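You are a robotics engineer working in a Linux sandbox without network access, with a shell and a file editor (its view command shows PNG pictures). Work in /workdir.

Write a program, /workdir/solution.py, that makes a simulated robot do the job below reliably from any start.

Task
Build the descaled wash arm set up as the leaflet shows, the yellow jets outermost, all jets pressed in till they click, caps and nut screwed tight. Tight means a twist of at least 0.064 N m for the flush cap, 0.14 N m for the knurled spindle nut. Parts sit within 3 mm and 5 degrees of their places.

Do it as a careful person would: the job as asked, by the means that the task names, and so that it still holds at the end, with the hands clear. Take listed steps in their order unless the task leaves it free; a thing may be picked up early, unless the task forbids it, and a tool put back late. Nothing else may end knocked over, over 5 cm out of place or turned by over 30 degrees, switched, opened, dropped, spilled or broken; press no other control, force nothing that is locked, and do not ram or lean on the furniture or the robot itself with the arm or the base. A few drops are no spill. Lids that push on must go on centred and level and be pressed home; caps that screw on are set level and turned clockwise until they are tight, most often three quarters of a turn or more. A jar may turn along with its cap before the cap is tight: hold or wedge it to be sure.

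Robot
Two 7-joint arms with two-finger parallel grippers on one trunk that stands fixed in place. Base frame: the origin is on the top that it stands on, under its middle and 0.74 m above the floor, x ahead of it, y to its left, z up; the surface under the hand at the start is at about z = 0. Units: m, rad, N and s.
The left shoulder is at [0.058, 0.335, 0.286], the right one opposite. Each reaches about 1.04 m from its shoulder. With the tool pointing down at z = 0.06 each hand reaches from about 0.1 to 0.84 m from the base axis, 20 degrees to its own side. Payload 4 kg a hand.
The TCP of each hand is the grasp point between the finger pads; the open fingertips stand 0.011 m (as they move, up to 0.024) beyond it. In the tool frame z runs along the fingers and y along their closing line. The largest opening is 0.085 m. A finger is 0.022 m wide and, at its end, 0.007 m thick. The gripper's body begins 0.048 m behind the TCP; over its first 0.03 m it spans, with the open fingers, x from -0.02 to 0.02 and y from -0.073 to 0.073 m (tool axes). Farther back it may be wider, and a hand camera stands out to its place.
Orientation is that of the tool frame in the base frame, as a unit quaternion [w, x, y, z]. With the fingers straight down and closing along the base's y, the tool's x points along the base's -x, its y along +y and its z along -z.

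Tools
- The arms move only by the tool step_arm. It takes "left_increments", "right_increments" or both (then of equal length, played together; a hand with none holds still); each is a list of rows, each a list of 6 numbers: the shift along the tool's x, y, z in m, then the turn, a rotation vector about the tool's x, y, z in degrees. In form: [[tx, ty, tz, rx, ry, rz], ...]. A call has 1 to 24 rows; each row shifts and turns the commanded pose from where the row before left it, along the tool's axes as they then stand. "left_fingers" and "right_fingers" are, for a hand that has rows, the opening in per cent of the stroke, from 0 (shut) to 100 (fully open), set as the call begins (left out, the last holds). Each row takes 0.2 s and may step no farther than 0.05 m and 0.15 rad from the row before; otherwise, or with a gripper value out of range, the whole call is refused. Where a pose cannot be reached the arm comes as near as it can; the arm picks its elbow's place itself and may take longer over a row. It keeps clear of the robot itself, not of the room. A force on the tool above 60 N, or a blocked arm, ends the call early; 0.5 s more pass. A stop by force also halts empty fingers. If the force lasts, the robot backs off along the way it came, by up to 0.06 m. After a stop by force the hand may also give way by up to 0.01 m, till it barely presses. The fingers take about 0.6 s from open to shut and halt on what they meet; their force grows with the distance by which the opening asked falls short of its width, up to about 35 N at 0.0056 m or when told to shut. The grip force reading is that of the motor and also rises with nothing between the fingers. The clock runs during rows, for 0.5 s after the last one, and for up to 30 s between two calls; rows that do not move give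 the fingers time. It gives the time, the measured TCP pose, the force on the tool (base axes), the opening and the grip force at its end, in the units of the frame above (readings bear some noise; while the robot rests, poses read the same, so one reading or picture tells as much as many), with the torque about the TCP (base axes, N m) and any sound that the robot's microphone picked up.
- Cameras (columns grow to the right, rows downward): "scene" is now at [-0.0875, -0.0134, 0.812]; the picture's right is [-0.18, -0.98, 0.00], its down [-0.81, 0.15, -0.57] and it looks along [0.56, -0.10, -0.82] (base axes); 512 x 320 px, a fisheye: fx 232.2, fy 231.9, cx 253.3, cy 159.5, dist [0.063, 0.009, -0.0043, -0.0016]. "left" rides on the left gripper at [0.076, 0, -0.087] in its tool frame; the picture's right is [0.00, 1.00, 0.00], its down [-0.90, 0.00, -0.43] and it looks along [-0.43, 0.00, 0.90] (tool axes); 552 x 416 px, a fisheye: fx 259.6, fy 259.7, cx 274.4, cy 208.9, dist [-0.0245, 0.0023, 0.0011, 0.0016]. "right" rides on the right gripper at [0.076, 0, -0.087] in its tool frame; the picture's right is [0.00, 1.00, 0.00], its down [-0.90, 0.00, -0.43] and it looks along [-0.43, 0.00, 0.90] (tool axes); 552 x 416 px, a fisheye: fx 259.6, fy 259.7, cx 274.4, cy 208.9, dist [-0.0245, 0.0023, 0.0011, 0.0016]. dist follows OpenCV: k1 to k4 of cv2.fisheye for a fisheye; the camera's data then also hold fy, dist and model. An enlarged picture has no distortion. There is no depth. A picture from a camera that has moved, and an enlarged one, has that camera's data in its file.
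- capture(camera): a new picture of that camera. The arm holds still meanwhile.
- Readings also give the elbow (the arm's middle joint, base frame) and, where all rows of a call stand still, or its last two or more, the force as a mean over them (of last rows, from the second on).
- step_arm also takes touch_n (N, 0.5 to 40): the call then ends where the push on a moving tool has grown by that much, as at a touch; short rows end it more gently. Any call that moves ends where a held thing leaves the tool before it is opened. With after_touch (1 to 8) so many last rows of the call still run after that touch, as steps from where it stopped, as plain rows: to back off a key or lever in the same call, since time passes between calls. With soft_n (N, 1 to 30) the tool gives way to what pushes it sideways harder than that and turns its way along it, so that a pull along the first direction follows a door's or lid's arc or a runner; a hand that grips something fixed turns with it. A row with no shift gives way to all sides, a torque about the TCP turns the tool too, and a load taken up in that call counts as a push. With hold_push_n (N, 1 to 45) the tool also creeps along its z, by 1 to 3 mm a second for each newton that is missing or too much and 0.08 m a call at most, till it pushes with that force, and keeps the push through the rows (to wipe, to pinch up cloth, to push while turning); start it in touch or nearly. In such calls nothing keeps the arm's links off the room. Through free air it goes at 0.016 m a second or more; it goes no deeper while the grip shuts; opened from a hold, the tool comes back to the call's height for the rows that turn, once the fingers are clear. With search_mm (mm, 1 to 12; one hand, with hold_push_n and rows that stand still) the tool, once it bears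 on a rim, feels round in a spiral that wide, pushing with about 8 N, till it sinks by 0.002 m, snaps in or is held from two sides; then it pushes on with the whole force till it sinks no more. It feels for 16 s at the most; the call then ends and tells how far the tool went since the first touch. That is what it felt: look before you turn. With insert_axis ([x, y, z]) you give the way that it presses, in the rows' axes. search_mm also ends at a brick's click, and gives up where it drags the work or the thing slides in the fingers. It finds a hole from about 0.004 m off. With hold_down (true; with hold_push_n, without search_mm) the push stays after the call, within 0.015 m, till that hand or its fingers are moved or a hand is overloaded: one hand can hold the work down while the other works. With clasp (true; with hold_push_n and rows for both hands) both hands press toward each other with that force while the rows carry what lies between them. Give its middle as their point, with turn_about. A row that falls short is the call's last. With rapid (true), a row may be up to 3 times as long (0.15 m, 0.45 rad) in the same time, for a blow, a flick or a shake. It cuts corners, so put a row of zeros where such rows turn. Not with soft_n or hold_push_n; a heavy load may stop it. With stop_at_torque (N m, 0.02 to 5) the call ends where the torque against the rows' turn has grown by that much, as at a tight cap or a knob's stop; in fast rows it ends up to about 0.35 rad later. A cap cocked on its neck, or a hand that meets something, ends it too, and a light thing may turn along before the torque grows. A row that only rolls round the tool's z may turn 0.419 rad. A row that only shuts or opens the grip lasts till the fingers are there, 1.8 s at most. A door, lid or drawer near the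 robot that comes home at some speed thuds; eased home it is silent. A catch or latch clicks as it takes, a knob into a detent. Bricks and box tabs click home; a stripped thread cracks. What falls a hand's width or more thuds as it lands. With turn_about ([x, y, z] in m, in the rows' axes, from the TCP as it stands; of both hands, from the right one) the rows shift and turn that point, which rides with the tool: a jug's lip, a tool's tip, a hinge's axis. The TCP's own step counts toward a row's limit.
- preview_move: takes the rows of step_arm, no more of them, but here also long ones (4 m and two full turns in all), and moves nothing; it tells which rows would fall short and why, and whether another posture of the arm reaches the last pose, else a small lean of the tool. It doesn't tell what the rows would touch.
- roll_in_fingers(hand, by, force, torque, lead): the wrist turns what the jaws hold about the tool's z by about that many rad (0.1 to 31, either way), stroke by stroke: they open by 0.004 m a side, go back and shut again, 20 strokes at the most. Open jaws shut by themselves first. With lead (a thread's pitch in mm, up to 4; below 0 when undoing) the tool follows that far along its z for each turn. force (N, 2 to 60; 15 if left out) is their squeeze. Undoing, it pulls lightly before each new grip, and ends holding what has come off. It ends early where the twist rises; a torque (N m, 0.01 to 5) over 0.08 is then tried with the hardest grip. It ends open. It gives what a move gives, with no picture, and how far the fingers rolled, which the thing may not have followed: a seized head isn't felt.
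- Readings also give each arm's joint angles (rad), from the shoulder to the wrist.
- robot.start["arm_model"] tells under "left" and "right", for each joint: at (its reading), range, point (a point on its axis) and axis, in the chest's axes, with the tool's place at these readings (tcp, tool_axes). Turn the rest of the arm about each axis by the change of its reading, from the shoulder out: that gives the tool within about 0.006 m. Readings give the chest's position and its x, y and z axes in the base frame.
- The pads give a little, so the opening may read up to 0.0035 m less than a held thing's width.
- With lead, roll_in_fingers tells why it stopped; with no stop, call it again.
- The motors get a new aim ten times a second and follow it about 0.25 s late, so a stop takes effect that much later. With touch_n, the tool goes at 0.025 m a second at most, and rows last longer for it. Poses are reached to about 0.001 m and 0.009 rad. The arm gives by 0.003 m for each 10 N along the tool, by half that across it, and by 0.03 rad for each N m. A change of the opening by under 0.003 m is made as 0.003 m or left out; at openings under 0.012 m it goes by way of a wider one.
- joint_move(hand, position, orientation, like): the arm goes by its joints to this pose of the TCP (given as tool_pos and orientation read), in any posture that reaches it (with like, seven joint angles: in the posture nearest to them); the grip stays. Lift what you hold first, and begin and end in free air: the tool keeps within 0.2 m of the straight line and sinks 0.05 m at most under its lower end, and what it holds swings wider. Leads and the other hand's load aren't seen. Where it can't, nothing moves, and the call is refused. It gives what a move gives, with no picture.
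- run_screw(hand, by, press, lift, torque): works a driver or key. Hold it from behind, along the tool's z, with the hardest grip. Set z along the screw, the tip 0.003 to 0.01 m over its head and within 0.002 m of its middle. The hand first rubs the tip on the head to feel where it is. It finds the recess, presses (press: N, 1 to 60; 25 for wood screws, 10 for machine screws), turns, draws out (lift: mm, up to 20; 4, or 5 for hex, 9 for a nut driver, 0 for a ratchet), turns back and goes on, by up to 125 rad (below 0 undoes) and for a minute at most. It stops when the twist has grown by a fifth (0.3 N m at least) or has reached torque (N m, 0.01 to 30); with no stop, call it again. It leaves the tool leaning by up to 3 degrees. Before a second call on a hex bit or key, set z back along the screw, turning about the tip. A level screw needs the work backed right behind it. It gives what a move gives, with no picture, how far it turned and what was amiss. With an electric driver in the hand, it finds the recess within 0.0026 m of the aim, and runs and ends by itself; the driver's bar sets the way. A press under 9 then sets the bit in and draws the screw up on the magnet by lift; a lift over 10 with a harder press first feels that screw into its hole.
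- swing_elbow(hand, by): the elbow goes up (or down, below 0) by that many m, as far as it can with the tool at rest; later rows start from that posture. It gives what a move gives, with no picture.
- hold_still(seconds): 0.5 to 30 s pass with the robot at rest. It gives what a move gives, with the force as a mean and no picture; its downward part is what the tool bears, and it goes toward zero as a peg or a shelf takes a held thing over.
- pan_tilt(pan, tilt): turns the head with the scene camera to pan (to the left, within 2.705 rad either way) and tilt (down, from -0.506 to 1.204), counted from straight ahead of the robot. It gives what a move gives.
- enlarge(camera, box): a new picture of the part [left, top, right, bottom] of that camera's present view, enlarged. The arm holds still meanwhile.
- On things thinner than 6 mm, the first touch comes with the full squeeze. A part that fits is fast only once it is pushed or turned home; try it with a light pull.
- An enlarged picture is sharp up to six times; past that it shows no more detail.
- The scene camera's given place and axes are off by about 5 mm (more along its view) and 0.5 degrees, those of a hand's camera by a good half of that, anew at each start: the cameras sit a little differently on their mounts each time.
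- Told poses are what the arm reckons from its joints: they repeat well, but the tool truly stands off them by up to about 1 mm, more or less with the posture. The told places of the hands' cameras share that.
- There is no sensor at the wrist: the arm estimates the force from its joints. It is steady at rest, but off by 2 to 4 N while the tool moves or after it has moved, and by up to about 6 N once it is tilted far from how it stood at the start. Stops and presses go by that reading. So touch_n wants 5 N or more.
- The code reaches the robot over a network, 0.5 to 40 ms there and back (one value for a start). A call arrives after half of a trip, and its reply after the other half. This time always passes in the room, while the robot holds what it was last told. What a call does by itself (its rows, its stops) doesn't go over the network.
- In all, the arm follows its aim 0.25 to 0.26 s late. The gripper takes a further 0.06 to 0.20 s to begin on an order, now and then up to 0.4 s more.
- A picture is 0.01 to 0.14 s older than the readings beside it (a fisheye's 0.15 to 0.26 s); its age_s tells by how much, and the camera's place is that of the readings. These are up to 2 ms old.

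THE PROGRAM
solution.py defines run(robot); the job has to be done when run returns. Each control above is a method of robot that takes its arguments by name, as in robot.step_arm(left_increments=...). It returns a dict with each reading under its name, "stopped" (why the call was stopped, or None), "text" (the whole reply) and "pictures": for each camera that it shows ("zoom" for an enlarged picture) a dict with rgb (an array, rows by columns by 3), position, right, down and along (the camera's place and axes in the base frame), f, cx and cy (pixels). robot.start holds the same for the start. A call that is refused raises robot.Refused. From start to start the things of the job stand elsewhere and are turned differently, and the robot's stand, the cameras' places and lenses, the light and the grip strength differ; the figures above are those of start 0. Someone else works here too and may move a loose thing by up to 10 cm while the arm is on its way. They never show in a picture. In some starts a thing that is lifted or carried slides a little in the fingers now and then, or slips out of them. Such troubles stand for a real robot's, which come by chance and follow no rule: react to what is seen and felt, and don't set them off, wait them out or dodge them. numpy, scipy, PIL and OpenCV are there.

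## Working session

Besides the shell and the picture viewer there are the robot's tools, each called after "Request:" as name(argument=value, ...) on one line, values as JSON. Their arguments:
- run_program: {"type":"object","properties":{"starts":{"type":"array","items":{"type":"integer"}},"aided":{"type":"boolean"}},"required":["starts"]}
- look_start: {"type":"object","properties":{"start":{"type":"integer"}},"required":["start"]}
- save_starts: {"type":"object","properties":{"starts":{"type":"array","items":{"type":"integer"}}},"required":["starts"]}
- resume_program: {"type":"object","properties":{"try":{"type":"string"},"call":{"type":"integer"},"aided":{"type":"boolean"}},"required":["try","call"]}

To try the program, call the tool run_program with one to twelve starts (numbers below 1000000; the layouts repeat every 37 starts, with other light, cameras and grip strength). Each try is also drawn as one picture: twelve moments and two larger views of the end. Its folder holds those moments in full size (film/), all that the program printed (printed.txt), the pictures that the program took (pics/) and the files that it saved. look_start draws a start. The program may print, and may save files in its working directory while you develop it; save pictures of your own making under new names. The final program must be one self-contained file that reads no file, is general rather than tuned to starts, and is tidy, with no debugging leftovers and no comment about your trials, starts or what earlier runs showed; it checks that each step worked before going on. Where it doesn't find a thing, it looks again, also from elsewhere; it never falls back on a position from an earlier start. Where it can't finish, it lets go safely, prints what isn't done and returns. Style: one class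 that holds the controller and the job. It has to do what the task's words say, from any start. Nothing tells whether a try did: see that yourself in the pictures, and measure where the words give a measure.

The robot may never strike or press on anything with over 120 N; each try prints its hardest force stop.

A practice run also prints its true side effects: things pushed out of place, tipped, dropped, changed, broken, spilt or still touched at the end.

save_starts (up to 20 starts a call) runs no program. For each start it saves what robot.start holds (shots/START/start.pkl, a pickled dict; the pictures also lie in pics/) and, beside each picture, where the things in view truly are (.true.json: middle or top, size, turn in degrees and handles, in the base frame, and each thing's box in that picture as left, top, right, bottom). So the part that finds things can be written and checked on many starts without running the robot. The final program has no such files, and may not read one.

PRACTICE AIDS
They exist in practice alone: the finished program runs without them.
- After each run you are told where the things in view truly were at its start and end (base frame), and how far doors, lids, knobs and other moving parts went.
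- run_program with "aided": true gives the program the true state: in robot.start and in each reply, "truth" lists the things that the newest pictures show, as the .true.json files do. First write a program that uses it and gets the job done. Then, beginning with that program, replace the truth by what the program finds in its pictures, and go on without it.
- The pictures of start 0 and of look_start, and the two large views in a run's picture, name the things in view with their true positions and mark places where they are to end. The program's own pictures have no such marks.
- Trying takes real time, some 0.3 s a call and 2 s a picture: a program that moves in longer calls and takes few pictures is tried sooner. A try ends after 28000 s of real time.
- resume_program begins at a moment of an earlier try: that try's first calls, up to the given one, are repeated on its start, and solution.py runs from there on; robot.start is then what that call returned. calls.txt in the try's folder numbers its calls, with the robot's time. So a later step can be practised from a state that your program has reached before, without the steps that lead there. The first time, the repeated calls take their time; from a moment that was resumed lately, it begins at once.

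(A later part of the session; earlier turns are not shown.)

View /tmp/v.png

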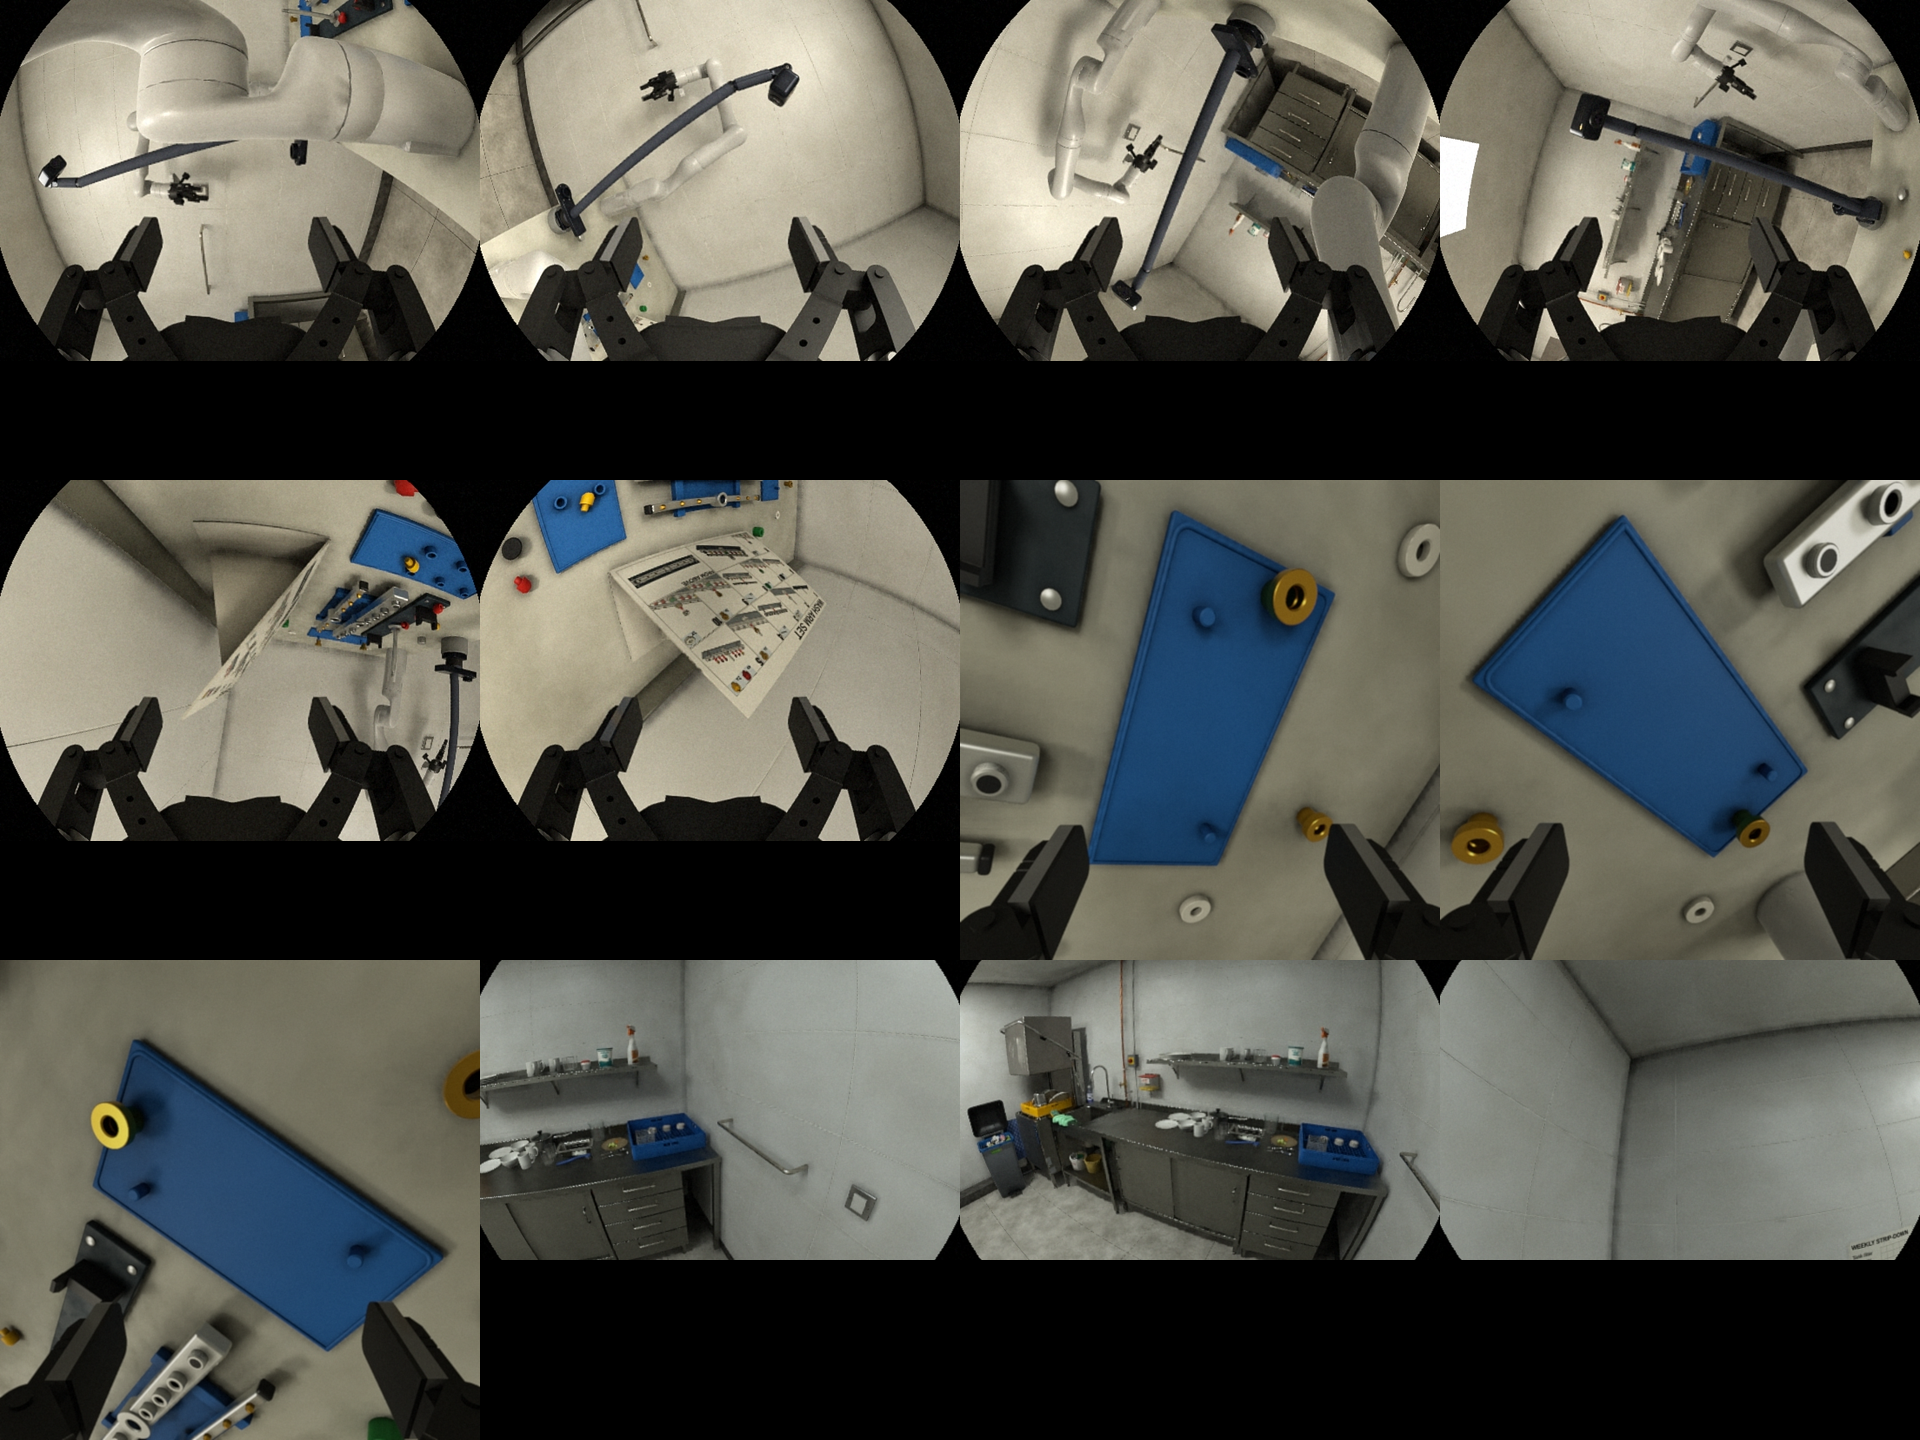

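```bash
cd /workdir && ls && wc -l src/* dev/*.py && cat src/00_head.py
```

```text
dev
pics
runs
shots
solution.py
src
start0
  172 src/00_head.py
  108 src/10_kin.py
  118 src/20_world.py
  144 src/30_move.py
   95 src/40_pic.py
   49 src/41_look.py
  149 src/50_plan.py
   63 dev/base.py
   11 dev/build.py
   31 dev/e1.py
   24 dev/kin0.py
    8 dev/m1.py
   18 dev/m2.py
   28 dev/m3.py
   74 dev/meas.py
  101 dev/mech.py
   15 dev/mont.py
   17 dev/off.py
   12 dev/ortho.py
    7 dev/truth.py
 1244 total
"""Builds the wash arm set on its spindle, in the order of the leaflet.

Lengths are in mm and poses are 4 x 4 matrices in the base frame. A part's frame has its origin in
the middle of its foot and z along its axis; a wash arm's y runs along its bar. The plate's frame
stands on the table under the spindle, with y along the plate and x toward the leaflet.
"""
import itertools
import math
from types import SimpleNamespace as Record

import cv2
import numpy as np
from scipy.optimize import least_squares
from scipy.sparse.csgraph import dijkstra
from scipy.spatial.transform import Rotation

HANDS = ('left', 'right')
EX, EY, UP = np.eye(3)
FULL_OPENING = 85.0
FAR = 60.0  # gaps are not told apart beyond this

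# Round parts. profile: (radius, height) from the foot to the top; band: the heights that the pads
# may hold; lowest: how far down the pads may reach when the part is set on its place.
JET = dict(profile=[(3.7, 0), (5, 1.3), (5, 9), (9.5, 9), (9.5, 21), (6, 26)], band=(10, 21), lowest=2.0,
           bore=0, symmetric=False)
SHAPES = {
    'washer': Record(profile=[(15.5, 0), (16, 0.5), (16, 7.5), (15.5, 8)], band=(0.5, 7.5), lowest=1.3,
                     bore=6.4, symmetric=True, count=2),
    'spacer': Record(profile=[(15.5, 0), (16, 0.5), (16, 23.5), (15.5, 24)], band=(6, 23.5), lowest=4.0,
                     bore=6.4, symmetric=True, count=1),
    'bush': Record(profile=[(9, 0), (9.7, 0.7), (9.7, 18), (15, 18), (15, 26.5), (14.5, 27)], band=(18, 26.5),
                   lowest=19.0, bore=6.4, symmetric=False, count=2),
    'cap': Record(profile=[(14, 0), (14, 16), (12, 18)], band=(3, 16), lowest=3.0, bore=0, symmetric=False, count=2),
    'nut': Record(profile=[(16, 0), (16, 18.5), (12, 22)], band=(3, 18.5), lowest=3.0, bore=0, symmetric=False,
                  count=1),
    'red jet': Record(count=4, **JET),
    'yellow jet': Record(count=2, **JET),
}
for _shape in SHAPES.values():
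    _shape.radius, _shape.height = np.max(_shape.profile, axis=0)

# Wash arms: half length, half width and height of the bar, radius and height of the hub, and the
# studs (ports or nozzles) with their places along the bar, radius and top.
BARS = {
    'wide arm': Record(reach=200, side=18, deck=20, radius=23, height=23, studs=(52, 92, 132, 178), stud=9.5,
                       stud_top=30),
    'thin arm': Record(reach=187, side=7, deck=15, radius=17, height=24, studs=(70, 115, 160), stud=5,
                       stud_top=21),
}
HAND_OUTLINE = np.array([(0, 0, 0, 40), (0, 40, -55, 42), (0, -40, -55, 42), (0, 0, -110, 60), (75, 0, -105, 35),
                         (50, 0, -152, 52), (0, 0, -200, 52), (0, 0, -260, 52)])  # spheres in the tool frame
MAST = ((0, 0, 0), (-90, 0, 720))
SPINDLE_TOP, SHOULDER_TOP = 151.0, 30.0
LEFT_WALL, BACK_WALL, TABLE_EDGE = 595.0, 520.0, -300.0  # in the plate's frame


def unit(vector):
    vector = np.asarray(vector, float)
    return vector / np.maximum(np.linalg.norm(vector, axis=-1, keepdims=True), 1e-12)


def frame(origin=(0, 0, 0), axes=np.eye(3)):
    """Pose(s) from origin(s) and rotation(s)."""
    origin, axes = np.asarray(origin, float), np.asarray(axes, float)
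    pose = np.zeros(np.broadcast_shapes(origin.shape[:-1], axes.shape[:-2]) + (4, 4))
    pose[..., :3, :3], pose[..., :3, 3], pose[..., 3, 3] = axes, origin, 1
    return pose


def turned(axis, degrees):
    """Pose(s) turned about an axis through the origin."""
    return frame(axes=Rotation.from_rotvec(np.multiply.outer(degrees, axis), degrees=True).as_matrix())


def raised(pose, height):
    return frame(np.multiply.outer(height, UP)) @ pose


def carry(pose, points):
    """Points given in a frame, in that frame's parent."""
    return np.asarray(points, float) @ np.swapaxes(pose[..., :3, :3], -1, -2) + (
        pose[:3, 3] if pose.ndim == 2 else pose[..., None, :3, 3])


def along(origin, axis):
    """Frame with z on the axis and x as far up as it can be."""
    axis = unit(axis)
    side = unit(np.cross(axis, UP if abs(axis[2]) < 0.9999 else EX))
    return frame(origin, np.column_stack([np.cross(side, axis), side, axis]))


def table_grid(pose, x, y, pitch, height):
    """Level grid of points in a frame; rows run along its x, columns along its y."""
    return carry(pose, np.stack(np.meshgrid(np.arange(*x, pitch), np.arange(*y, pitch), [height], indexing='ij'),
                                axis=-1)[:, :, 0])


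def angle_between(first, second):
    return np.degrees(np.arccos(np.clip(np.sum(unit(first) * unit(second), axis=-1), -1, 1)))


def block(pose, x, y, z, rounding=0.0):
    """Solid that spans the given (from, to) ranges in a frame, with rounded upright edges."""
    spans = np.sort([x, y, z]).astype(float)
    centre, half = carry(pose, spans.mean(axis=1)), np.ptp(spans, axis=1) / 2
    extent = np.abs(pose[:3, :3]) @ half
    return Record(centre=centre, axes=pose[:3, :3], half=half - (rounding, rounding, 0), rounding=rounding,
                  low=centre - extent, high=centre + extent)


def post(pose, x, y, radius, z):
    return block(pose, (x - radius, x + radius), (y - radius, y + radius), z, radius)


def solid_distance(solid, points):
    x, y, z = (np.abs((points - solid.centre) @ solid.axes) - solid.half).T
    flat = np.hypot(np.maximum(x, 0), np.maximum(y, 0)) + np.minimum(np.maximum(x, y), 0) - solid.rounding
    return np.hypot(np.maximum(flat, 0), np.maximum(z, 0)) + np.minimum(np.maximum(flat, z), 0)


def sphere_gaps(centres, radii, solids, far=FAR):
    """Gap from each sphere to the nearest solid."""
    points, radii = centres.reshape(-1, 3), np.broadcast_to(radii, centres.shape[:-1]).ravel()
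    gaps = np.full(len(points), far)
    if len(points):
        low, high = points.T - (radii + far), points.T + (radii + far)
        least, most = low.min(axis=1), high.max(axis=1)
        for solid in solids:
            if (least < solid.high).all() and (most > solid.low).all():
                near = np.flatnonzero(low[2] < solid.high[2])
                for k in (1, 0):
                    near = near[(low[k, near] < solid.high[k]) & (high[k, near] > solid.low[k])]
                gaps[near] = np.minimum(gaps[near], solid_distance(solid, points[near]) - radii[near])
    return gaps.reshape(centres.shape[:-1])


def segment_distance(points, start, end):
    run, offset = end - start, points - start
    share = np.clip(np.sum(offset * run, axis=-1) / np.maximum(np.sum(run * run, axis=-1), 1e-9), 0, 1)
    return np.linalg.norm(offset - share[..., None] * run, axis=-1)


def fingertip(opening):
    """How far the fingertips stand beyond the TCP."""
    return math.sqrt(57.05 ** 2 - (opening / 2 - 5) ** 2) - 32.3


def hand_spheres(opening):
    """The fingers and the rest of the hand as spheres (x, y, z, radius) in the tool frame."""
    tip, face = fingertip(opening), opening / 2
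    finger = [(x, face + 3.5, tip - z, 3.5) for x in (-7.5, -2.5, 2.5, 7.5) for z in (3.5, 9, 15, 22, 30)]
    finger += [(x, face + y, tip - 0.5, 0.5) for x in (-10.5, 0, 10.5) for y in (0.5, 6.5)]
    finger += [(0, face + 6.5, tip - z, 7) for z in (13, 21, 29)]
    finger += [(x, face + 12, tip - 7, 1) for x in (-6, 6)]
    side = [(x, y, z, 9) for x in (-12.5, 0, 12.5) for y, z in np.linspace((14, -75), (face + 8, tip - 44), 5)]
    side += [(0, y, z, 15) for y, z in np.linspace((face + 18, tip - 50), (51, -80), 3)]
    side += [(0, 34, -84, 17), (0, 14, -62, 16), (0, 26, -68, 16), (0, 14, -85, 22)]
    side += [(-47, 8, -91, 13), (-47, 8, -110, 13), (-30, 8, -91, 13), (62, 30, -152, 22), (24, 14, -112, 14),
             (-24, 14, -112, 14), (0, 27, -112, 14)]
    middle = [(0, 0, -62, 16), (28, 0, -112, 14), (80, 0, -98, 26), (55, 0, -118, 20), (62, 0, -152, 22),
              (0, 0, -140, 44), (0, 0, -175, 50), (0, 0, -215, 52), (0, 0, -260, 54), (0, 0, -309, 62)]
    mirror = (1, -1, 1, 1)
    return np.vstack([finger, np.multiply(finger, mirror)]), np.vstack([side, np.multiply(side, mirror), middle])


CAMERA = frame((76, 0, -87)) @ turned(EY, -25.5) @ turned(UP, 90)  # a hand camera in the tool frame


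class Trouble(Exception):
    """A step did not work."""
```

```bash
cd /workdir && cat src/10_kin.py src/20_world.py
```

```text
class WashArmJob:
    def __init__(self, robot):
        self.robot, self.state = robot, robot.start
        self.random = np.random.default_rng(0)
        self.arms = {hand: self.arm_geometry(hand) for hand in HANDS}
        self.mounts = {camera: np.eye(4) for camera in HANDS + ('scene',)}
        self.plate = None
        self.stand = [block(np.eye(4), (-3000, 3000), (-3000, 3000), (-100, 0)),
                      post(np.eye(4), 0, 0, 50, (0, 70)), block(np.eye(4), (-130, 45), (-45, 45), (0, 760)),
                      block(np.eye(4), (-200, 20), (-110, 110), (720, 950))]
        self.stand += [post(np.eye(4), *arm.base[:2], 50, (0, 200)) for arm in self.arms.values()]
        self.room, self.fixtures, self.parts = [], [], []
        self.held, self.parked = None, None
        self.lenses = {camera: self.picture(camera, shot) for camera, shot in self.state['pictures'].items()}

    # ---- Readings and kinematics

    def call(self, name, **arguments):
        reply = getattr(self.robot, name)(**arguments)
        if 'left_tool_pos' in reply:
            self.state = reply
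        return reply

    def tool(self, hand):
        w, x, y, z = self.state[hand + '_orientation']
        return frame(np.multiply(self.state[hand + '_tool_pos'], 1000), Rotation.from_quat([x, y, z, w]).as_matrix())

    def joints(self, hand):
        return np.array(self.state[hand + '_joint angles'])

    def opening(self, hand):
        return min(self.state[hand + '_finger_gap'] * 1000, FULL_OPENING)

    def force(self, hand):
        return np.array(self.state[hand + '_ft_force'])

    def arm_geometry(self, hand):
        """The arm with all joints at zero, where it stands straight up."""
        model = self.state['arm_model'][hand]
        points = 1000 * (np.vstack([model['point'], model['tcp']]) + self.state['chest position'])
        axes = unit(model['axis'])
        for k, angle in enumerate(model['at']):
            back = Rotation.from_rotvec(-angle * axes[k])
            points[k + 1:] = points[k] + back.apply(points[k + 1:] - points[k])
            axes[k:] = back.apply(axes[k:])
        return Record(base=points[0], links=np.diff(points, axis=0), signs=np.round(axes.sum(axis=1)),
                      limits=np.array(model['range']), shoulder=np.append(points[0, :2], points[1, 2]),
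                      lengths=np.diff(points[[1, 3, 5, 7], 2]))

    def chain(self, hand, postures):
        """Tool poses, joint places and joint axes for rows of joint angles."""
        arm, count = self.arms[hand], len(postures)
        x, y, z = np.tile(np.eye(3)[:, None], (1, count, 1))
        place, places, axes = np.tile(arm.base, (count, 1)), [], []
        for k, link in enumerate(arm.links):
            angle = arm.signs[k] * postures[:, k, None]
            cos, sin = np.cos(angle), np.sin(angle)
            places.append(place)
            axes.append(arm.signs[k] * (y if k % 2 else z))
            if k % 2:
                z, x = cos * z + sin * x, cos * x - sin * z
            else:
                x, y = cos * x + sin * y, cos * y - sin * x
            place = place + x * link[0] + y * link[1] + z * link[2]
        return frame(place, np.stack([-x, -y, z], axis=-1)), np.stack(places, axis=1), np.stack(axes, axis=1)

    def follow(self, hand, postures, goals, rounds=4):
        """The least joint motion to nearby tool poses, and whether it gets there."""
        for _ in range(rounds):
            poses, places, axes = self.chain(hand, postures)
            jacobian = np.concatenate([np.cross(axes, poses[:, None, :3, 3] - places) / 300, axes], axis=2)
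            error = np.hstack([(goals[..., :3, 3] - poses[:, :3, 3]) / 300,
                               np.cross(poses[:, :3, :3], goals[..., :3, :3], axis=-2).sum(axis=2) / 2])
            normal = jacobian.transpose(0, 2, 1) @ jacobian + 1e-4 * np.eye(6)
            step = (jacobian @ np.linalg.solve(normal, error[..., None]))[..., 0]
            postures = postures + step / np.maximum(np.abs(step).max(axis=1, keepdims=True) / 0.4, 1)
        return postures, np.abs(error).max(axis=1) < 5e-3

    def rough_postures(self, hand, poses):
        """Joint angles all round the elbow's circle, for an arm without offsets, with each one's pose number."""
        arm = self.arms[hand]
        upper, fore, last = arm.lengths
        swivels = np.radians(np.arange(-105, 106, 15))
        line = poses[:, :3, 3] - last * poses[:, :3, 2] - arm.shoulder
        span = np.linalg.norm(line, axis=1)
        index = np.repeat(np.flatnonzero((span > 245) & (span < upper + fore - 4)), len(swivels))
        swivel, line, span = np.resize(swivels, len(index))[:, None], line[index], span[index, None]
        ahead = line / span
        above = unit(UP - ahead * ahead[:, 2:])
        inner = (upper ** 2 - fore ** 2 + span ** 2) / (2 * span)
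        elbow = ahead * inner + np.sqrt(upper ** 2 - inner ** 2) * (
            above * np.cos(swivel) + np.cross(ahead, above) * np.sin(swivel))
        first, second = unit(elbow), unit(line - elbow)
        hinge = unit(np.cross(first, second))
        shoulder = np.stack([np.cross(hinge, first), hinge, first], axis=2)
        wrist = np.stack([np.cross(hinge, second), hinge, second], axis=1) @ (poses[index, :3, :3] * (-1, -1, 1))

        def euler(turns):
            return [np.arctan2(turns[:, 1, 2], turns[:, 0, 2]), np.arccos(np.clip(turns[:, 2, 2], -1, 1)),
                    np.arctan2(turns[:, 2, 1], -turns[:, 2, 0])]
        angles = np.column_stack(euler(shoulder) + [np.radians(angle_between(first, second))] + euler(wrist))
        angles = np.vstack([angles, angles * (1, -1, 1, 1, 1, 1, 1) + (np.pi, 0, np.pi, 0, 0, 0, 0)])
        return (angles * arm.signs + np.pi) % (2 * np.pi) - np.pi, np.tile(index, 2)

    def slack(self, hand, postures):
        limits = self.arms[hand].limits
        return np.minimum(postures - limits[:, 0], limits[:, 1] - postures)

    # ---- What is in the way

    def set_plate(self, plate):
        """The plate with its spindle and cradles, and the walls of the corner that it is bolted in."""
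        self.plate = plate
        self.room = [block(plate, (-2000, 2000), (LEFT_WALL, 2000), (0, 2000)),
                     block(plate, (BACK_WALL, 2000), (-2000, 2000), (0, 2000)),
                     block(plate, (-35, 35), (-200, 200), (0, 10)), post(plate, 0, 0, 22, (0, 19)),
                     post(plate, 0, 0, 14, (0, SHOULDER_TOP)), post(plate, 0, 0, 6, (0, SPINDLE_TOP))]
        for x, y in itertools.product((-1, 1), repeat=2):
            self.room += [block(plate, (0, 26.5 * x), (142 * y, 158 * y), (0, 38)),
                          block(plate, (19 * x, 26.5 * x), (142 * y, 158 * y), (0, 57)),
                          post(plate, 24 * x, 185 * y, 5, (0, 12))]

    @staticmethod
    def part_solids(kind, pose):
        if kind in BARS:
            bar = BARS[kind]
            studs = [post(pose, 0, sign * y, bar.stud, (0, bar.stud_top)) for y in bar.studs for sign in (-1, 1)]
            return studs + [block(pose, (-bar.side, bar.side), (-bar.reach, bar.reach), (0, bar.deck)),
                            post(pose, 0, 0, bar.radius, (0, bar.height))]
        profile = SHAPES[kind].profile
        return [post(pose, 0, 0, radius, (low, high)) for (radius, low), (upper, high) in zip(profile, profile[1:])
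                if radius >= upper and high - low > 1]

    @staticmethod
    def part_spheres(kind):
        if kind in BARS:
            bar = BARS[kind]
            return np.array([(0, y, 12, bar.side + 6) for y in np.linspace(8 - bar.reach, bar.reach - 8, 27)]
                            + [(0, 0, 12, bar.radius + 3)])
        shape = SHAPES[kind]
        return np.array([(0, 0, shape.height / 2, math.hypot(shape.radius, shape.height / 2))])

    def solids(self, *but):
        """Everything known to stand on or around the table, but for the given parts and the held one."""
        but += (self.held.part,) if self.held else ()
        return self.stand + self.room + self.fixtures + [
            solid for part in self.parts if not any(part is other for other in but)
            for solid in self.part_solids(part.kind, part.pose)]

    def hand_gaps(self, poses, opening, solids):
        """Clearance of the fingers and of the rest of the hand."""
        return [sphere_gaps(carry(poses, spheres[:, :3]), spheres[:, 3], solids, far).min(axis=1)
                for spheres, far in zip(hand_spheres(opening), (6.0, 25.0))]

    def capsules(self, hand):
        """An arm as it stands, as (start, end, radius)."""
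        pose, places, _ = (value[0] for value in self.chain(hand, self.joints(hand)[None]))
        return [(places[0], places[1], 60), (places[1], places[3], 60), (places[3], places[5], 58),
                (places[5], carry(pose, (0, 0, -150)), 60), (*carry(pose, [(20, 0, -130), (0, 0, -40)]), 88)]

    def arm_gaps(self, hand, postures, solids, load=None, parked=True):
        """Spheres of the arm with the clearance of each: of the links from everything, of the hand and its load
        from the two arms. parked: the other arm will make way."""
        poses, places, _ = self.chain(hand, postures)
        shares = np.linspace(0, 1, 6)[:, None]
        links = np.concatenate([places[:, None, a] + shares * (places[:, None, b] - places[:, None, a])
                                for a, b in ((1, 3), (3, 5))], axis=1)[:, 2:]
        radii = np.array([58, 58, 58, 66, 66, 58, 54, 52, 52, 60])
        gaps = sphere_gaps(links, radii, [solid for solid in solids if solid.high[2] > 100 or solid.low[2] < -50])
        spheres = HAND_OUTLINE if load is None else np.vstack([HAND_OUTLINE, load])
        centres = carry(poses, spheres[:, :3])
        own = [segment_distance(centres, places[:, None, a], places[:, None, b]) for a, b in ((0, 1), (1, 3))]
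        gaps = np.hstack([gaps, np.minimum(*own) - spheres[:, 3] - 62])
        centres, radii = np.concatenate([links, centres], axis=1), np.append(radii, spheres[:, 3])
        for start, end, radius in self.capsules(HANDS[hand == 'left'])[:1 if parked else None]:
            gaps = np.minimum(gaps, segment_distance(centres, start, end) - radii - radius - 10)
        return centres, gaps

    def load_spheres(self, hand):
        if self.held is None or self.held.hand != hand:
            return None
        spheres = self.part_spheres(self.held.part.kind)
        return np.column_stack([carry(np.linalg.inv(self.held.grip), spheres[:, :3]), spheres[:, 3]])

    def travel_gaps(self, hand, postures, solids):
        """Spheres of the whole arm and its load with the clearance of each. A load has to stay over the table."""
        load = self.load_spheres(hand)
        fingers, body = hand_spheres(self.opening(hand))
        spheres = np.vstack([fingers[::3], body] + ([] if load is None else [load]))
        centres = carry(self.chain(hand, postures)[0], spheres[:, :3])
        gaps = sphere_gaps(centres, spheres[:, 3], solids, 35.0)
        if load is not None:
            gaps[:, -1] = np.minimum(gaps[:, -1], carry(np.linalg.inv(self.plate), centres[:, -1])[:, 0] - TABLE_EDGE)
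        links, link_gaps = self.arm_gaps(hand, postures, solids, load, parked=False)
        return np.concatenate([centres, links], axis=1), np.hstack([gaps, link_gaps])

    def posture_costs(self, hand, postures, solids):
        """How awkward postures are; infinite where they can't be used."""
        slack, gaps = self.slack(hand, postures), self.arm_gaps(hand, postures, solids)[1].min(axis=1)
        costs = 10 * np.sum(np.maximum((0.5, 0.3, 0.5, 0.25, 0.5, 0.25, 0.5) - slack, 0) ** 2, axis=1)
        costs += 2 * np.maximum(1 - gaps / 50, 0) ** 2 + 3 * np.maximum(0.45 - np.abs(postures[:, 5]), 0)
        costs += 0.3 * np.maximum(np.abs(postures[:, 1]) - 0.8, 0)
        return np.where((slack.min(axis=1) > 0.07) & (gaps > 0), costs, np.inf)

    def postures_for(self, hand, poses, costs, solids, rise=0.0, most=120):
        """Good postures for tool poses from which the tool can go straight up by rise, as arrays of pose
        numbers, joint angles at the top and costs."""
        postures, index = self.rough_postures(hand, poses)
        usable = self.slack(hand, postures).min(axis=1) > 0
        postures, index = postures[usable], index[usable]
        rough = self.posture_costs(hand, postures, solids) + costs[index]
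        order = np.argsort(rough)[:np.isfinite(rough).sum()]
        kinds = index[order] * 4 + 2 * (postures[order, 1] > 0) + (postures[order, 2] > 0)
        order = order[np.sort(np.unique(kinds, return_index=True)[1])][:most]
        postures, index = postures[order], index[order]
        worst, rise = np.zeros(len(index)), np.broadcast_to(rise, len(poses))[index]
        for share in np.linspace(0, 1, 1 + math.ceil(rise.max(initial=0) / 45)):
            postures, reached = self.follow(hand, postures, raised(poses[index], share * rise))
            worst = np.maximum(worst, np.where(reached, self.posture_costs(hand, postures, solids), np.inf))
        good = np.isfinite(worst)
        return index[good], postures[good], (worst + costs[index])[good]

    @staticmethod
    def joint_distance(first, second):
        return np.linalg.norm((first - second) * (1, 1.3, 0.8, 1, 0.6, 0.7, 0.3), axis=-1)
```

```bash
cd /workdir && cat src/30_move.py src/40_pic.py src/41_look.py
```

```text
    # ---- Moving

    def leg_postures(self, start, end):
        levers = (600, 700, 500, 600, 330, 350, 200 if self.held and self.held.part.kind in BARS else 90)
        return np.linspace(start, end, 3 + int(np.linalg.norm((end - start) * levers) / 14))

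    def route(self, hand, goal):
        """Postures that lead to the goal along straight joint moves, clear of everything."""
        start, solids = self.joints(hand), self.solids()
        ends = np.array([start, goal])
        (end_centres, end_gaps), end_poses = self.travel_gaps(hand, ends, solids), self.chain(hand, ends)[0]

        def free(postures, margin):
            centres, gaps = self.travel_gaps(hand, postures, solids)
            relief = end_gaps - 3 + 0.12 * np.linalg.norm(centres[:, None] - end_centres, axis=3)
            return (gaps > np.minimum(margin, relief.min(axis=1))).all(axis=1)

        for margin, count, spread in ((28, 0, 0), (28, 40, 0.15), (20, 120, 0.4), (12, 300, 0.8), (6, 500, 1.3)):
            shares = np.append([0, 0, 1, 1], self.random.uniform(-0.05, 1.05, count))[:, None]
            nodes = start + shares * (goal - start)
            nodes[4:] += self.random.normal(0, spread, (count, 7))
            poses = self.chain(hand, nodes)[0]
            poses[:, 2, 3] = np.maximum(poses[:, 2, 3], end_poses[:, 2, 3].min()) + np.append(
                [50, 120, 50, 120], self.random.uniform(0, 150 + 200 * spread, count))
            for _ in range(2):
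                nodes = self.follow(hand, nodes, poses)[0]
            nodes = nodes[self.slack(hand, nodes).min(axis=1) > 0.1]
            nodes = np.vstack([ends, nodes[free(nodes, margin + 3)]])
            heights = self.chain(hand, nodes)[0][:, 2, 3]
            costs = self.joint_distance(nodes[:, None], nodes) + 0.3 + (0.004 if self.held else 0) * heights
            checked = set()
            while len(checked) < 60 + count:
                before = dijkstra(costs, indices=0, return_predecessors=True)[1]
                if before[1] < 0:
                    break
                path = [1]
                while path[0]:
                    path.insert(0, before[path[0]])
                for a, b in zip(path, path[1:]):
                    if (a, b) not in checked:
                        checked.add((a, b))
                        leg = self.leg_postures(nodes[a], nodes[b])
                        if not (free(leg[::4], margin).all() and free(leg, margin).all()):
                            costs[a, b] = costs[b, a] = np.inf
                            break
                else:
                    return [posture for a, b in zip(path, path[1:])
                            for posture in self.split_leg(hand, nodes[a], nodes[b])]
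        return None

    def split_leg(self, hand, start, end):
        """Cuts a joint move into pieces along which the tool stays near the straight line."""
        tips = self.chain(hand, np.linspace(start, end, 15))[0][:, :3, 3]
        if (np.abs(end - start).max() < 1.9 and segment_distance(tips, tips[0], tips[-1]).max() < 120
                and tips[:, 2].min() > tips[[0, -1], 2].min() - 25):
            return [end]
        middle = (start + end) / 2
        return self.split_leg(hand, start, middle) + self.split_leg(hand, middle, end)

    def travel(self, hand, goal):
        """Takes the arm to a posture through free air."""
        self.make_way(hand, goal)
        for _ in range(3):
            path = self.route(hand, goal)
            if path is None:
                break
            if all(self.joint_leg(hand, posture) for posture in path):
                return
        raise Trouble(f'the {hand} arm finds no way')

    def joint_leg(self, hand, posture):
        pose = self.chain(hand, posture[None])[0][0]
        x, y, z, w = Rotation.from_matrix(pose[:3, :3]).as_quat().tolist()
        try:
            reply = self.call('joint_move', hand=hand, position=(pose[:3, 3] / 1000).tolist(),
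                              orientation=[w, x, y, z], like=posture.tolist())
        except self.robot.Refused as refusal:
            self.log('refused', refusal)
            return False
        return not reply['stopped'] and np.abs(self.joints(hand) - posture).max() < 0.35

    def make_way(self, hand, goal):
        """Parks the other arm if it is near the way to a posture."""
        leg = np.linspace(self.joints(hand), goal, 12)
        poses, places, _ = self.chain(hand, leg)
        points = np.concatenate([places[:, 3:], poses[:, None, :3, 3]], axis=1)
        other = HANDS[hand == 'left']
        if self.parked != other and any((segment_distance(points, start, end) < radius + 280).any()
                                        for start, end, radius in self.capsules(other)[2:]):
            self.park(other)
        if self.parked == hand:
            self.parked = None

    def park(self, hand):
        """Takes an arm up and away from the work."""
        now, solids = self.joints(hand), self.solids()
        goals = np.array([(swing, lean, twist, 1.3, 0, 1.6, roll) for swing in np.arange(-2.7, 2.8, 0.3)
                          for lean in (-0.3, 0, 0.3) for twist in np.arange(-2.4, 2.5, 0.4)
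                          for roll in [np.clip(now[6], -2.5, 2.5)]])
        poses, places, _ = self.chain(hand, goals)
        rivals = [self.arms[HANDS[hand == 'left']].base, self.plate[:3, 3]]
        distance = sum(np.minimum(np.linalg.norm((points - rival)[:, :2], axis=1), 750)
                       for points in (poses[:, :3, 3], places[:, 3]) for rival in rivals)
        costs = 0.3 * self.joint_distance(goals, now) - distance / 150
        costs[self.travel_gaps(hand, goals, solids)[1].min(axis=1) < 34] = np.inf
        costs += self.posture_costs(hand, goals, solids)
        for goal in goals[np.argsort(costs)[:3]]:
            path = self.route(hand, goal)
            if path and all(self.joint_leg(hand, posture) for posture in path):
                self.parked = hand
                return

    def glide(self, hand, goal, stride=20.0, opening=None, **options):
        """Moves the tool straight to a pose, stride mm a row; gives the reason if the move is stopped."""
        start = self.tool(hand)
        shift = goal[:3, 3] - start[:3, 3]
        turn = Rotation.from_matrix(start[:3, :3].T @ goal[:3, :3]).as_rotvec(degrees=True)
        count = max(1, math.ceil(max(np.linalg.norm(shift) / stride, np.linalg.norm(turn) / min(stride, 6))))
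        rows = [np.append(shift @ (start @ turned(turn, k / count))[:3, :3] / 1000, turn) / count for k in range(count)]
        for k in range(0, count, 24):
            stopped = self.step(hand, rows[k:k + 24], opening, **options)['stopped']
            if stopped:
                return stopped
        return None

    def step(self, hand, rows, opening=None, **options):
        if opening is not None:
            options[hand + '_fingers'] = float(np.clip(100 * opening / FULL_OPENING, 0, 100))
        return self.call('step_arm', **{hand + '_increments': np.asarray(rows, float).tolist()}, **options)

    def set_fingers(self, hand, opening):
        return self.step(hand, np.zeros((3, 6)), opening)

    def settle(self, hand, goal):
        """Moves the tool to a pose in free air and takes out what is left of the error."""
        for _ in range(3):
            error = np.linalg.inv(self.tool(hand)) @ goal
            if np.linalg.norm(error[:3, 3]) < 0.35 and Rotation.from_matrix(error[:3, :3]).magnitude() < 0.006:
                return
            if self.glide(hand, goal):
                raise Trouble(f'the {hand} hand was stopped')
        if np.linalg.norm(self.tool(hand)[:3, 3] - goal[:3, 3]) > 2:
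            raise Trouble(f'the {hand} hand falls short')

    # ---- Pictures

    def picture(self, camera, shot):
        """A camera's picture with its lens, its told pose and a mask of where the robot does not hide the view."""
        left, _, right = np.linalg.svd(np.column_stack([shot['right'], shot['down'], shot['along']]))
        view = Record(camera=camera, rgb=np.ascontiguousarray(shot['rgb']), told=frame(
            np.multiply(shot['position'], 1000), left @ right), focus=np.array([shot['f'], shot.get('fy', shot['f'])]),
            middle=np.array([shot['cx'], shot['cy']]), lens=shot['dist'] if shot.get('model') == 'fisheye' else None)
        spheres = [(*place, 55) for place in np.linspace(*MAST, 12)]
        for hand in HANDS:
            for start, end, radius in self.capsules(hand)[:3 if hand == camera else None]:
                spheres += [(*place, radius) for place in np.linspace(start, end, 8)]
            spheres += [(*self.arms[hand].base[:2], height, 52) for height in (15, 60, 110)]
        if camera in HANDS:
            own = np.vstack(hand_spheres(self.opening(camera)))
            own = own[(own[:, 0] < 30) & (own[:, 2] > -100)]
            spheres += list(np.column_stack([carry(self.tool(camera), own[:, :3]), own[:, 3]]))
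        view.free = np.ones(view.rgb.shape[:2], np.uint8)
        self.paint_spheres(view, view.free, np.array(spheres), 0)
        return view

    def eye(self, view):
        return view.told @ self.mounts[view.camera]

    def project(self, view, points, eye=None):
        """Pixels of points; those behind the camera fall far outside of the picture."""
        local = carry(np.linalg.inv(self.eye(view) if eye is None else eye), points)
        if view.lens is None:
            return view.middle + view.focus * local[..., :2] / np.maximum(local[..., 2:], 1.0)
        spread = np.maximum(np.linalg.norm(local[..., :2], axis=-1, keepdims=True), 1e-9)
        angle = np.minimum(np.arctan2(spread, local[..., 2:]), 1.6)
        bent = angle * np.polyval(np.append(view.lens[::-1], 1), angle ** 2)
        return view.middle + view.focus * local[..., :2] * bent / spread

    def paint_spheres(self, view, mask, spheres, value):
        eye = self.eye(view)
        rays = spheres[:, :3] - eye[:3, 3]
        across = unit(np.cross(rays, eye[:3, 0] + 0.01))
        upright = unit(np.cross(rays, across))
        turn = np.linspace(0, 2 * np.pi, 12, endpoint=False)[:, None, None]
        rims = spheres[:, :3] + 1.08 * spheres[:, 3:] * (across * np.cos(turn) + upright * np.sin(turn))
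        ahead = rays @ eye[:3, 2] > np.maximum(0.2 * np.linalg.norm(rays, axis=1), spheres[:, 3])
        for rim in np.swapaxes(self.project(view, rims[:, ahead]), 0, 1):
            cv2.fillConvexPoly(mask, np.clip(rim, -3000, 3000).round().astype(np.int32), value)

    def paint_hull(self, view, mask, points, value):
        pixels = np.clip(self.project(view, points), -5000, 5000).round().astype(np.int32)
        cv2.fillConvexPoly(mask, cv2.convexHull(pixels), value)

    @staticmethod
    def sample(image, pixels):
        pixels = np.clip(pixels, -9, 9999).astype(np.float32)
        return cv2.remap(image, pixels[..., 0], pixels[..., 1], cv2.INTER_LINEAR)

    def from_above(self, view, grid, mask=None):
        """The picture's colours at a grid of points, and where these are in view."""
        pixels = self.project(view, grid)
        seen = self.sample((view.free if mask is None else mask).astype(np.float32), pixels) > 0.99
        return self.sample(view.rgb.astype(np.float32), pixels), seen

    @staticmethod
    def match_outline(evidence, grid, pitch, paint, reach, yaws):
        """Best pose on the grid for a template; paint gives its weights at x and y of its own frame."""
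        steps = np.arange(-(reach // pitch), reach // pitch + 1) * pitch
        rows, columns = np.meshgrid(steps, steps, indexing='ij')
        basis = frame(axes=np.column_stack([unit(grid[1, 0] - grid[0, 0]), unit(grid[0, 1] - grid[0, 0]), UP]))
        best = (-np.inf, None)
        for yaw in yaws:
            cos, sin = math.cos(math.radians(yaw)), math.sin(math.radians(yaw))
            weights = paint(cos * rows + sin * columns, cos * columns - sin * rows).astype(np.float32)
            scores = cv2.filter2D(evidence.astype(np.float32), -1, weights, borderType=cv2.BORDER_CONSTANT)
            spot = np.unravel_index(np.argmax(scores), scores.shape)
            score = scores[spot] / weights[weights > 0].sum()
            if score > best[0]:
                best = (score, frame(grid[spot] * (1, 1, 0)) @ basis @ turned(UP, yaw))
        return best

    def find_plate(self, views):
        """The plate's rough pose: a dark strip with a bright collar in its middle."""
        pitch = 4.0
        grid = table_grid(np.eye(4), (50, 750), (-600, 800), pitch, 10)
        evidence, weight = 0.0, 0.0
        for view in views:
            colours, seen = self.from_above(view, grid)
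            if seen.mean() > 0.05:
                table = np.percentile(colours[seen], 70, axis=0)
                dark = np.clip((0.62 - (colours / table).max(axis=2)) / 0.1, -1, 1)
                evidence, weight = evidence + dark * seen, weight + seen

        def paint(x, y):
            outside = np.maximum(np.abs(x) - 35, np.abs(y) - 200)
            return np.select([np.hypot(x, y) < 22, outside < 0, outside < 20], [-1.0, 1.0, -0.6 - (np.abs(y) > 200)])
        evidence = evidence / np.maximum(weight, 1) + 0.6 * (weight > 0)
        return self.match_outline(evidence, grid, pitch, paint, 230, np.arange(-75, 76, 1.5))

    def zoom(self, camera, target, size):
        """An enlarged picture of a place, about size mm across."""
        whole = self.lenses[camera]
        eye = whole.told if camera == 'scene' else self.tool(camera) @ CAMERA
        height, width = whole.rgb.shape[:2]
        span = 2 * whole.focus[0] * math.atan2(size / 2, np.linalg.norm(target - eye[:3, 3]))
        span = int(np.clip(span, 60, height))
        left, top = np.clip(self.project(whole, target, eye) - span / 2, 0, (width - span, height - span)).astype(int)
        reply = self.call('enlarge', camera=camera, box=[int(v) for v in (left, top, left + span, top + span)])
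        return self.picture(camera, reply['pictures']['zoom'])

    def hidden(self, eyes, target, solids, margin=4.0):
        """Whether something stands between the target and each of the camera places."""
        rays = eyes - target
        shares = np.linspace(0, 1, 40)[1:, None] ** 1.5
        points = target + unit(rays)[:, None] * 12 + shares * rays[:, None] * 0.85
        return sphere_gaps(points, 0, solids, 10.0).min(axis=1) < margin

    def look(self, target, distance, size, hands=HANDS, lean=15, earlier=(), but=(), off=20):
        """Takes a hand camera to a view of a place that leans from the vertical by about so many degrees and differs
        from the earlier views, and gives the picture. off: the place's angle from the tool's z in that view."""
        solids, options = self.solids(), []
        ray = turned(EY, -off)[:3, 2]
        axes = np.array([turned(UP, yaw) @ turned(EX, side) @ turned(EY, 180 + slant) for yaw in range(0, 360, 20)
                         for slant in (-20, -5, 10, 25, 40) for side in (-20, 0, 20)] * 2)[:, :3, :3]
        ranges = distance * np.repeat([1, 1.25], len(axes) // 2)
        eyes = target - ranges[:, None] * (axes @ ray)
        costs = ((angle_between(eyes - target, UP) - lean) / 15) ** 2 + 4 * (ranges / distance - 1)
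        costs += 6 * self.hidden(eyes, target, self.solids(*but))
        for view in earlier:
            costs += 4 * np.maximum(1 - angle_between(eyes - target, view.told[:3, 3] - target) / 35, 0)
            costs += 1.5 * np.maximum(1 - angle_between(axes[:, :, 1], view.told[:3, 0]) / 90, 0)
        for hand in hands:
            poses = frame(eyes - axes @ CAMERA[:3, 3], axes)
            fingers, body = hand_spheres(FULL_OPENING)
            spheres = np.vstack([fingers[::4], body])
            clear = np.flatnonzero(sphere_gaps(carry(poses, spheres[:, :3]), spheres[:, 3], solids, 30.0).min(axis=1) > 20)
            index, postures, totals = self.postures_for(hand, poses[clear], costs[clear], solids, most=300)
            totals += 0.4 * self.joint_distance(postures, self.joints(hand)) + (self.parked == hand)
            options += [(total, hand, posture) for total, posture in zip(totals, postures)]
        for _, hand, posture in sorted(options, key=lambda option: option[0])[:40:13]:
            try:
                self.travel(hand, posture)
            except Trouble:
                continue
            self.set_fingers(hand, FULL_OPENING)
            return self.zoom(hand, target, size)
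        return None
```

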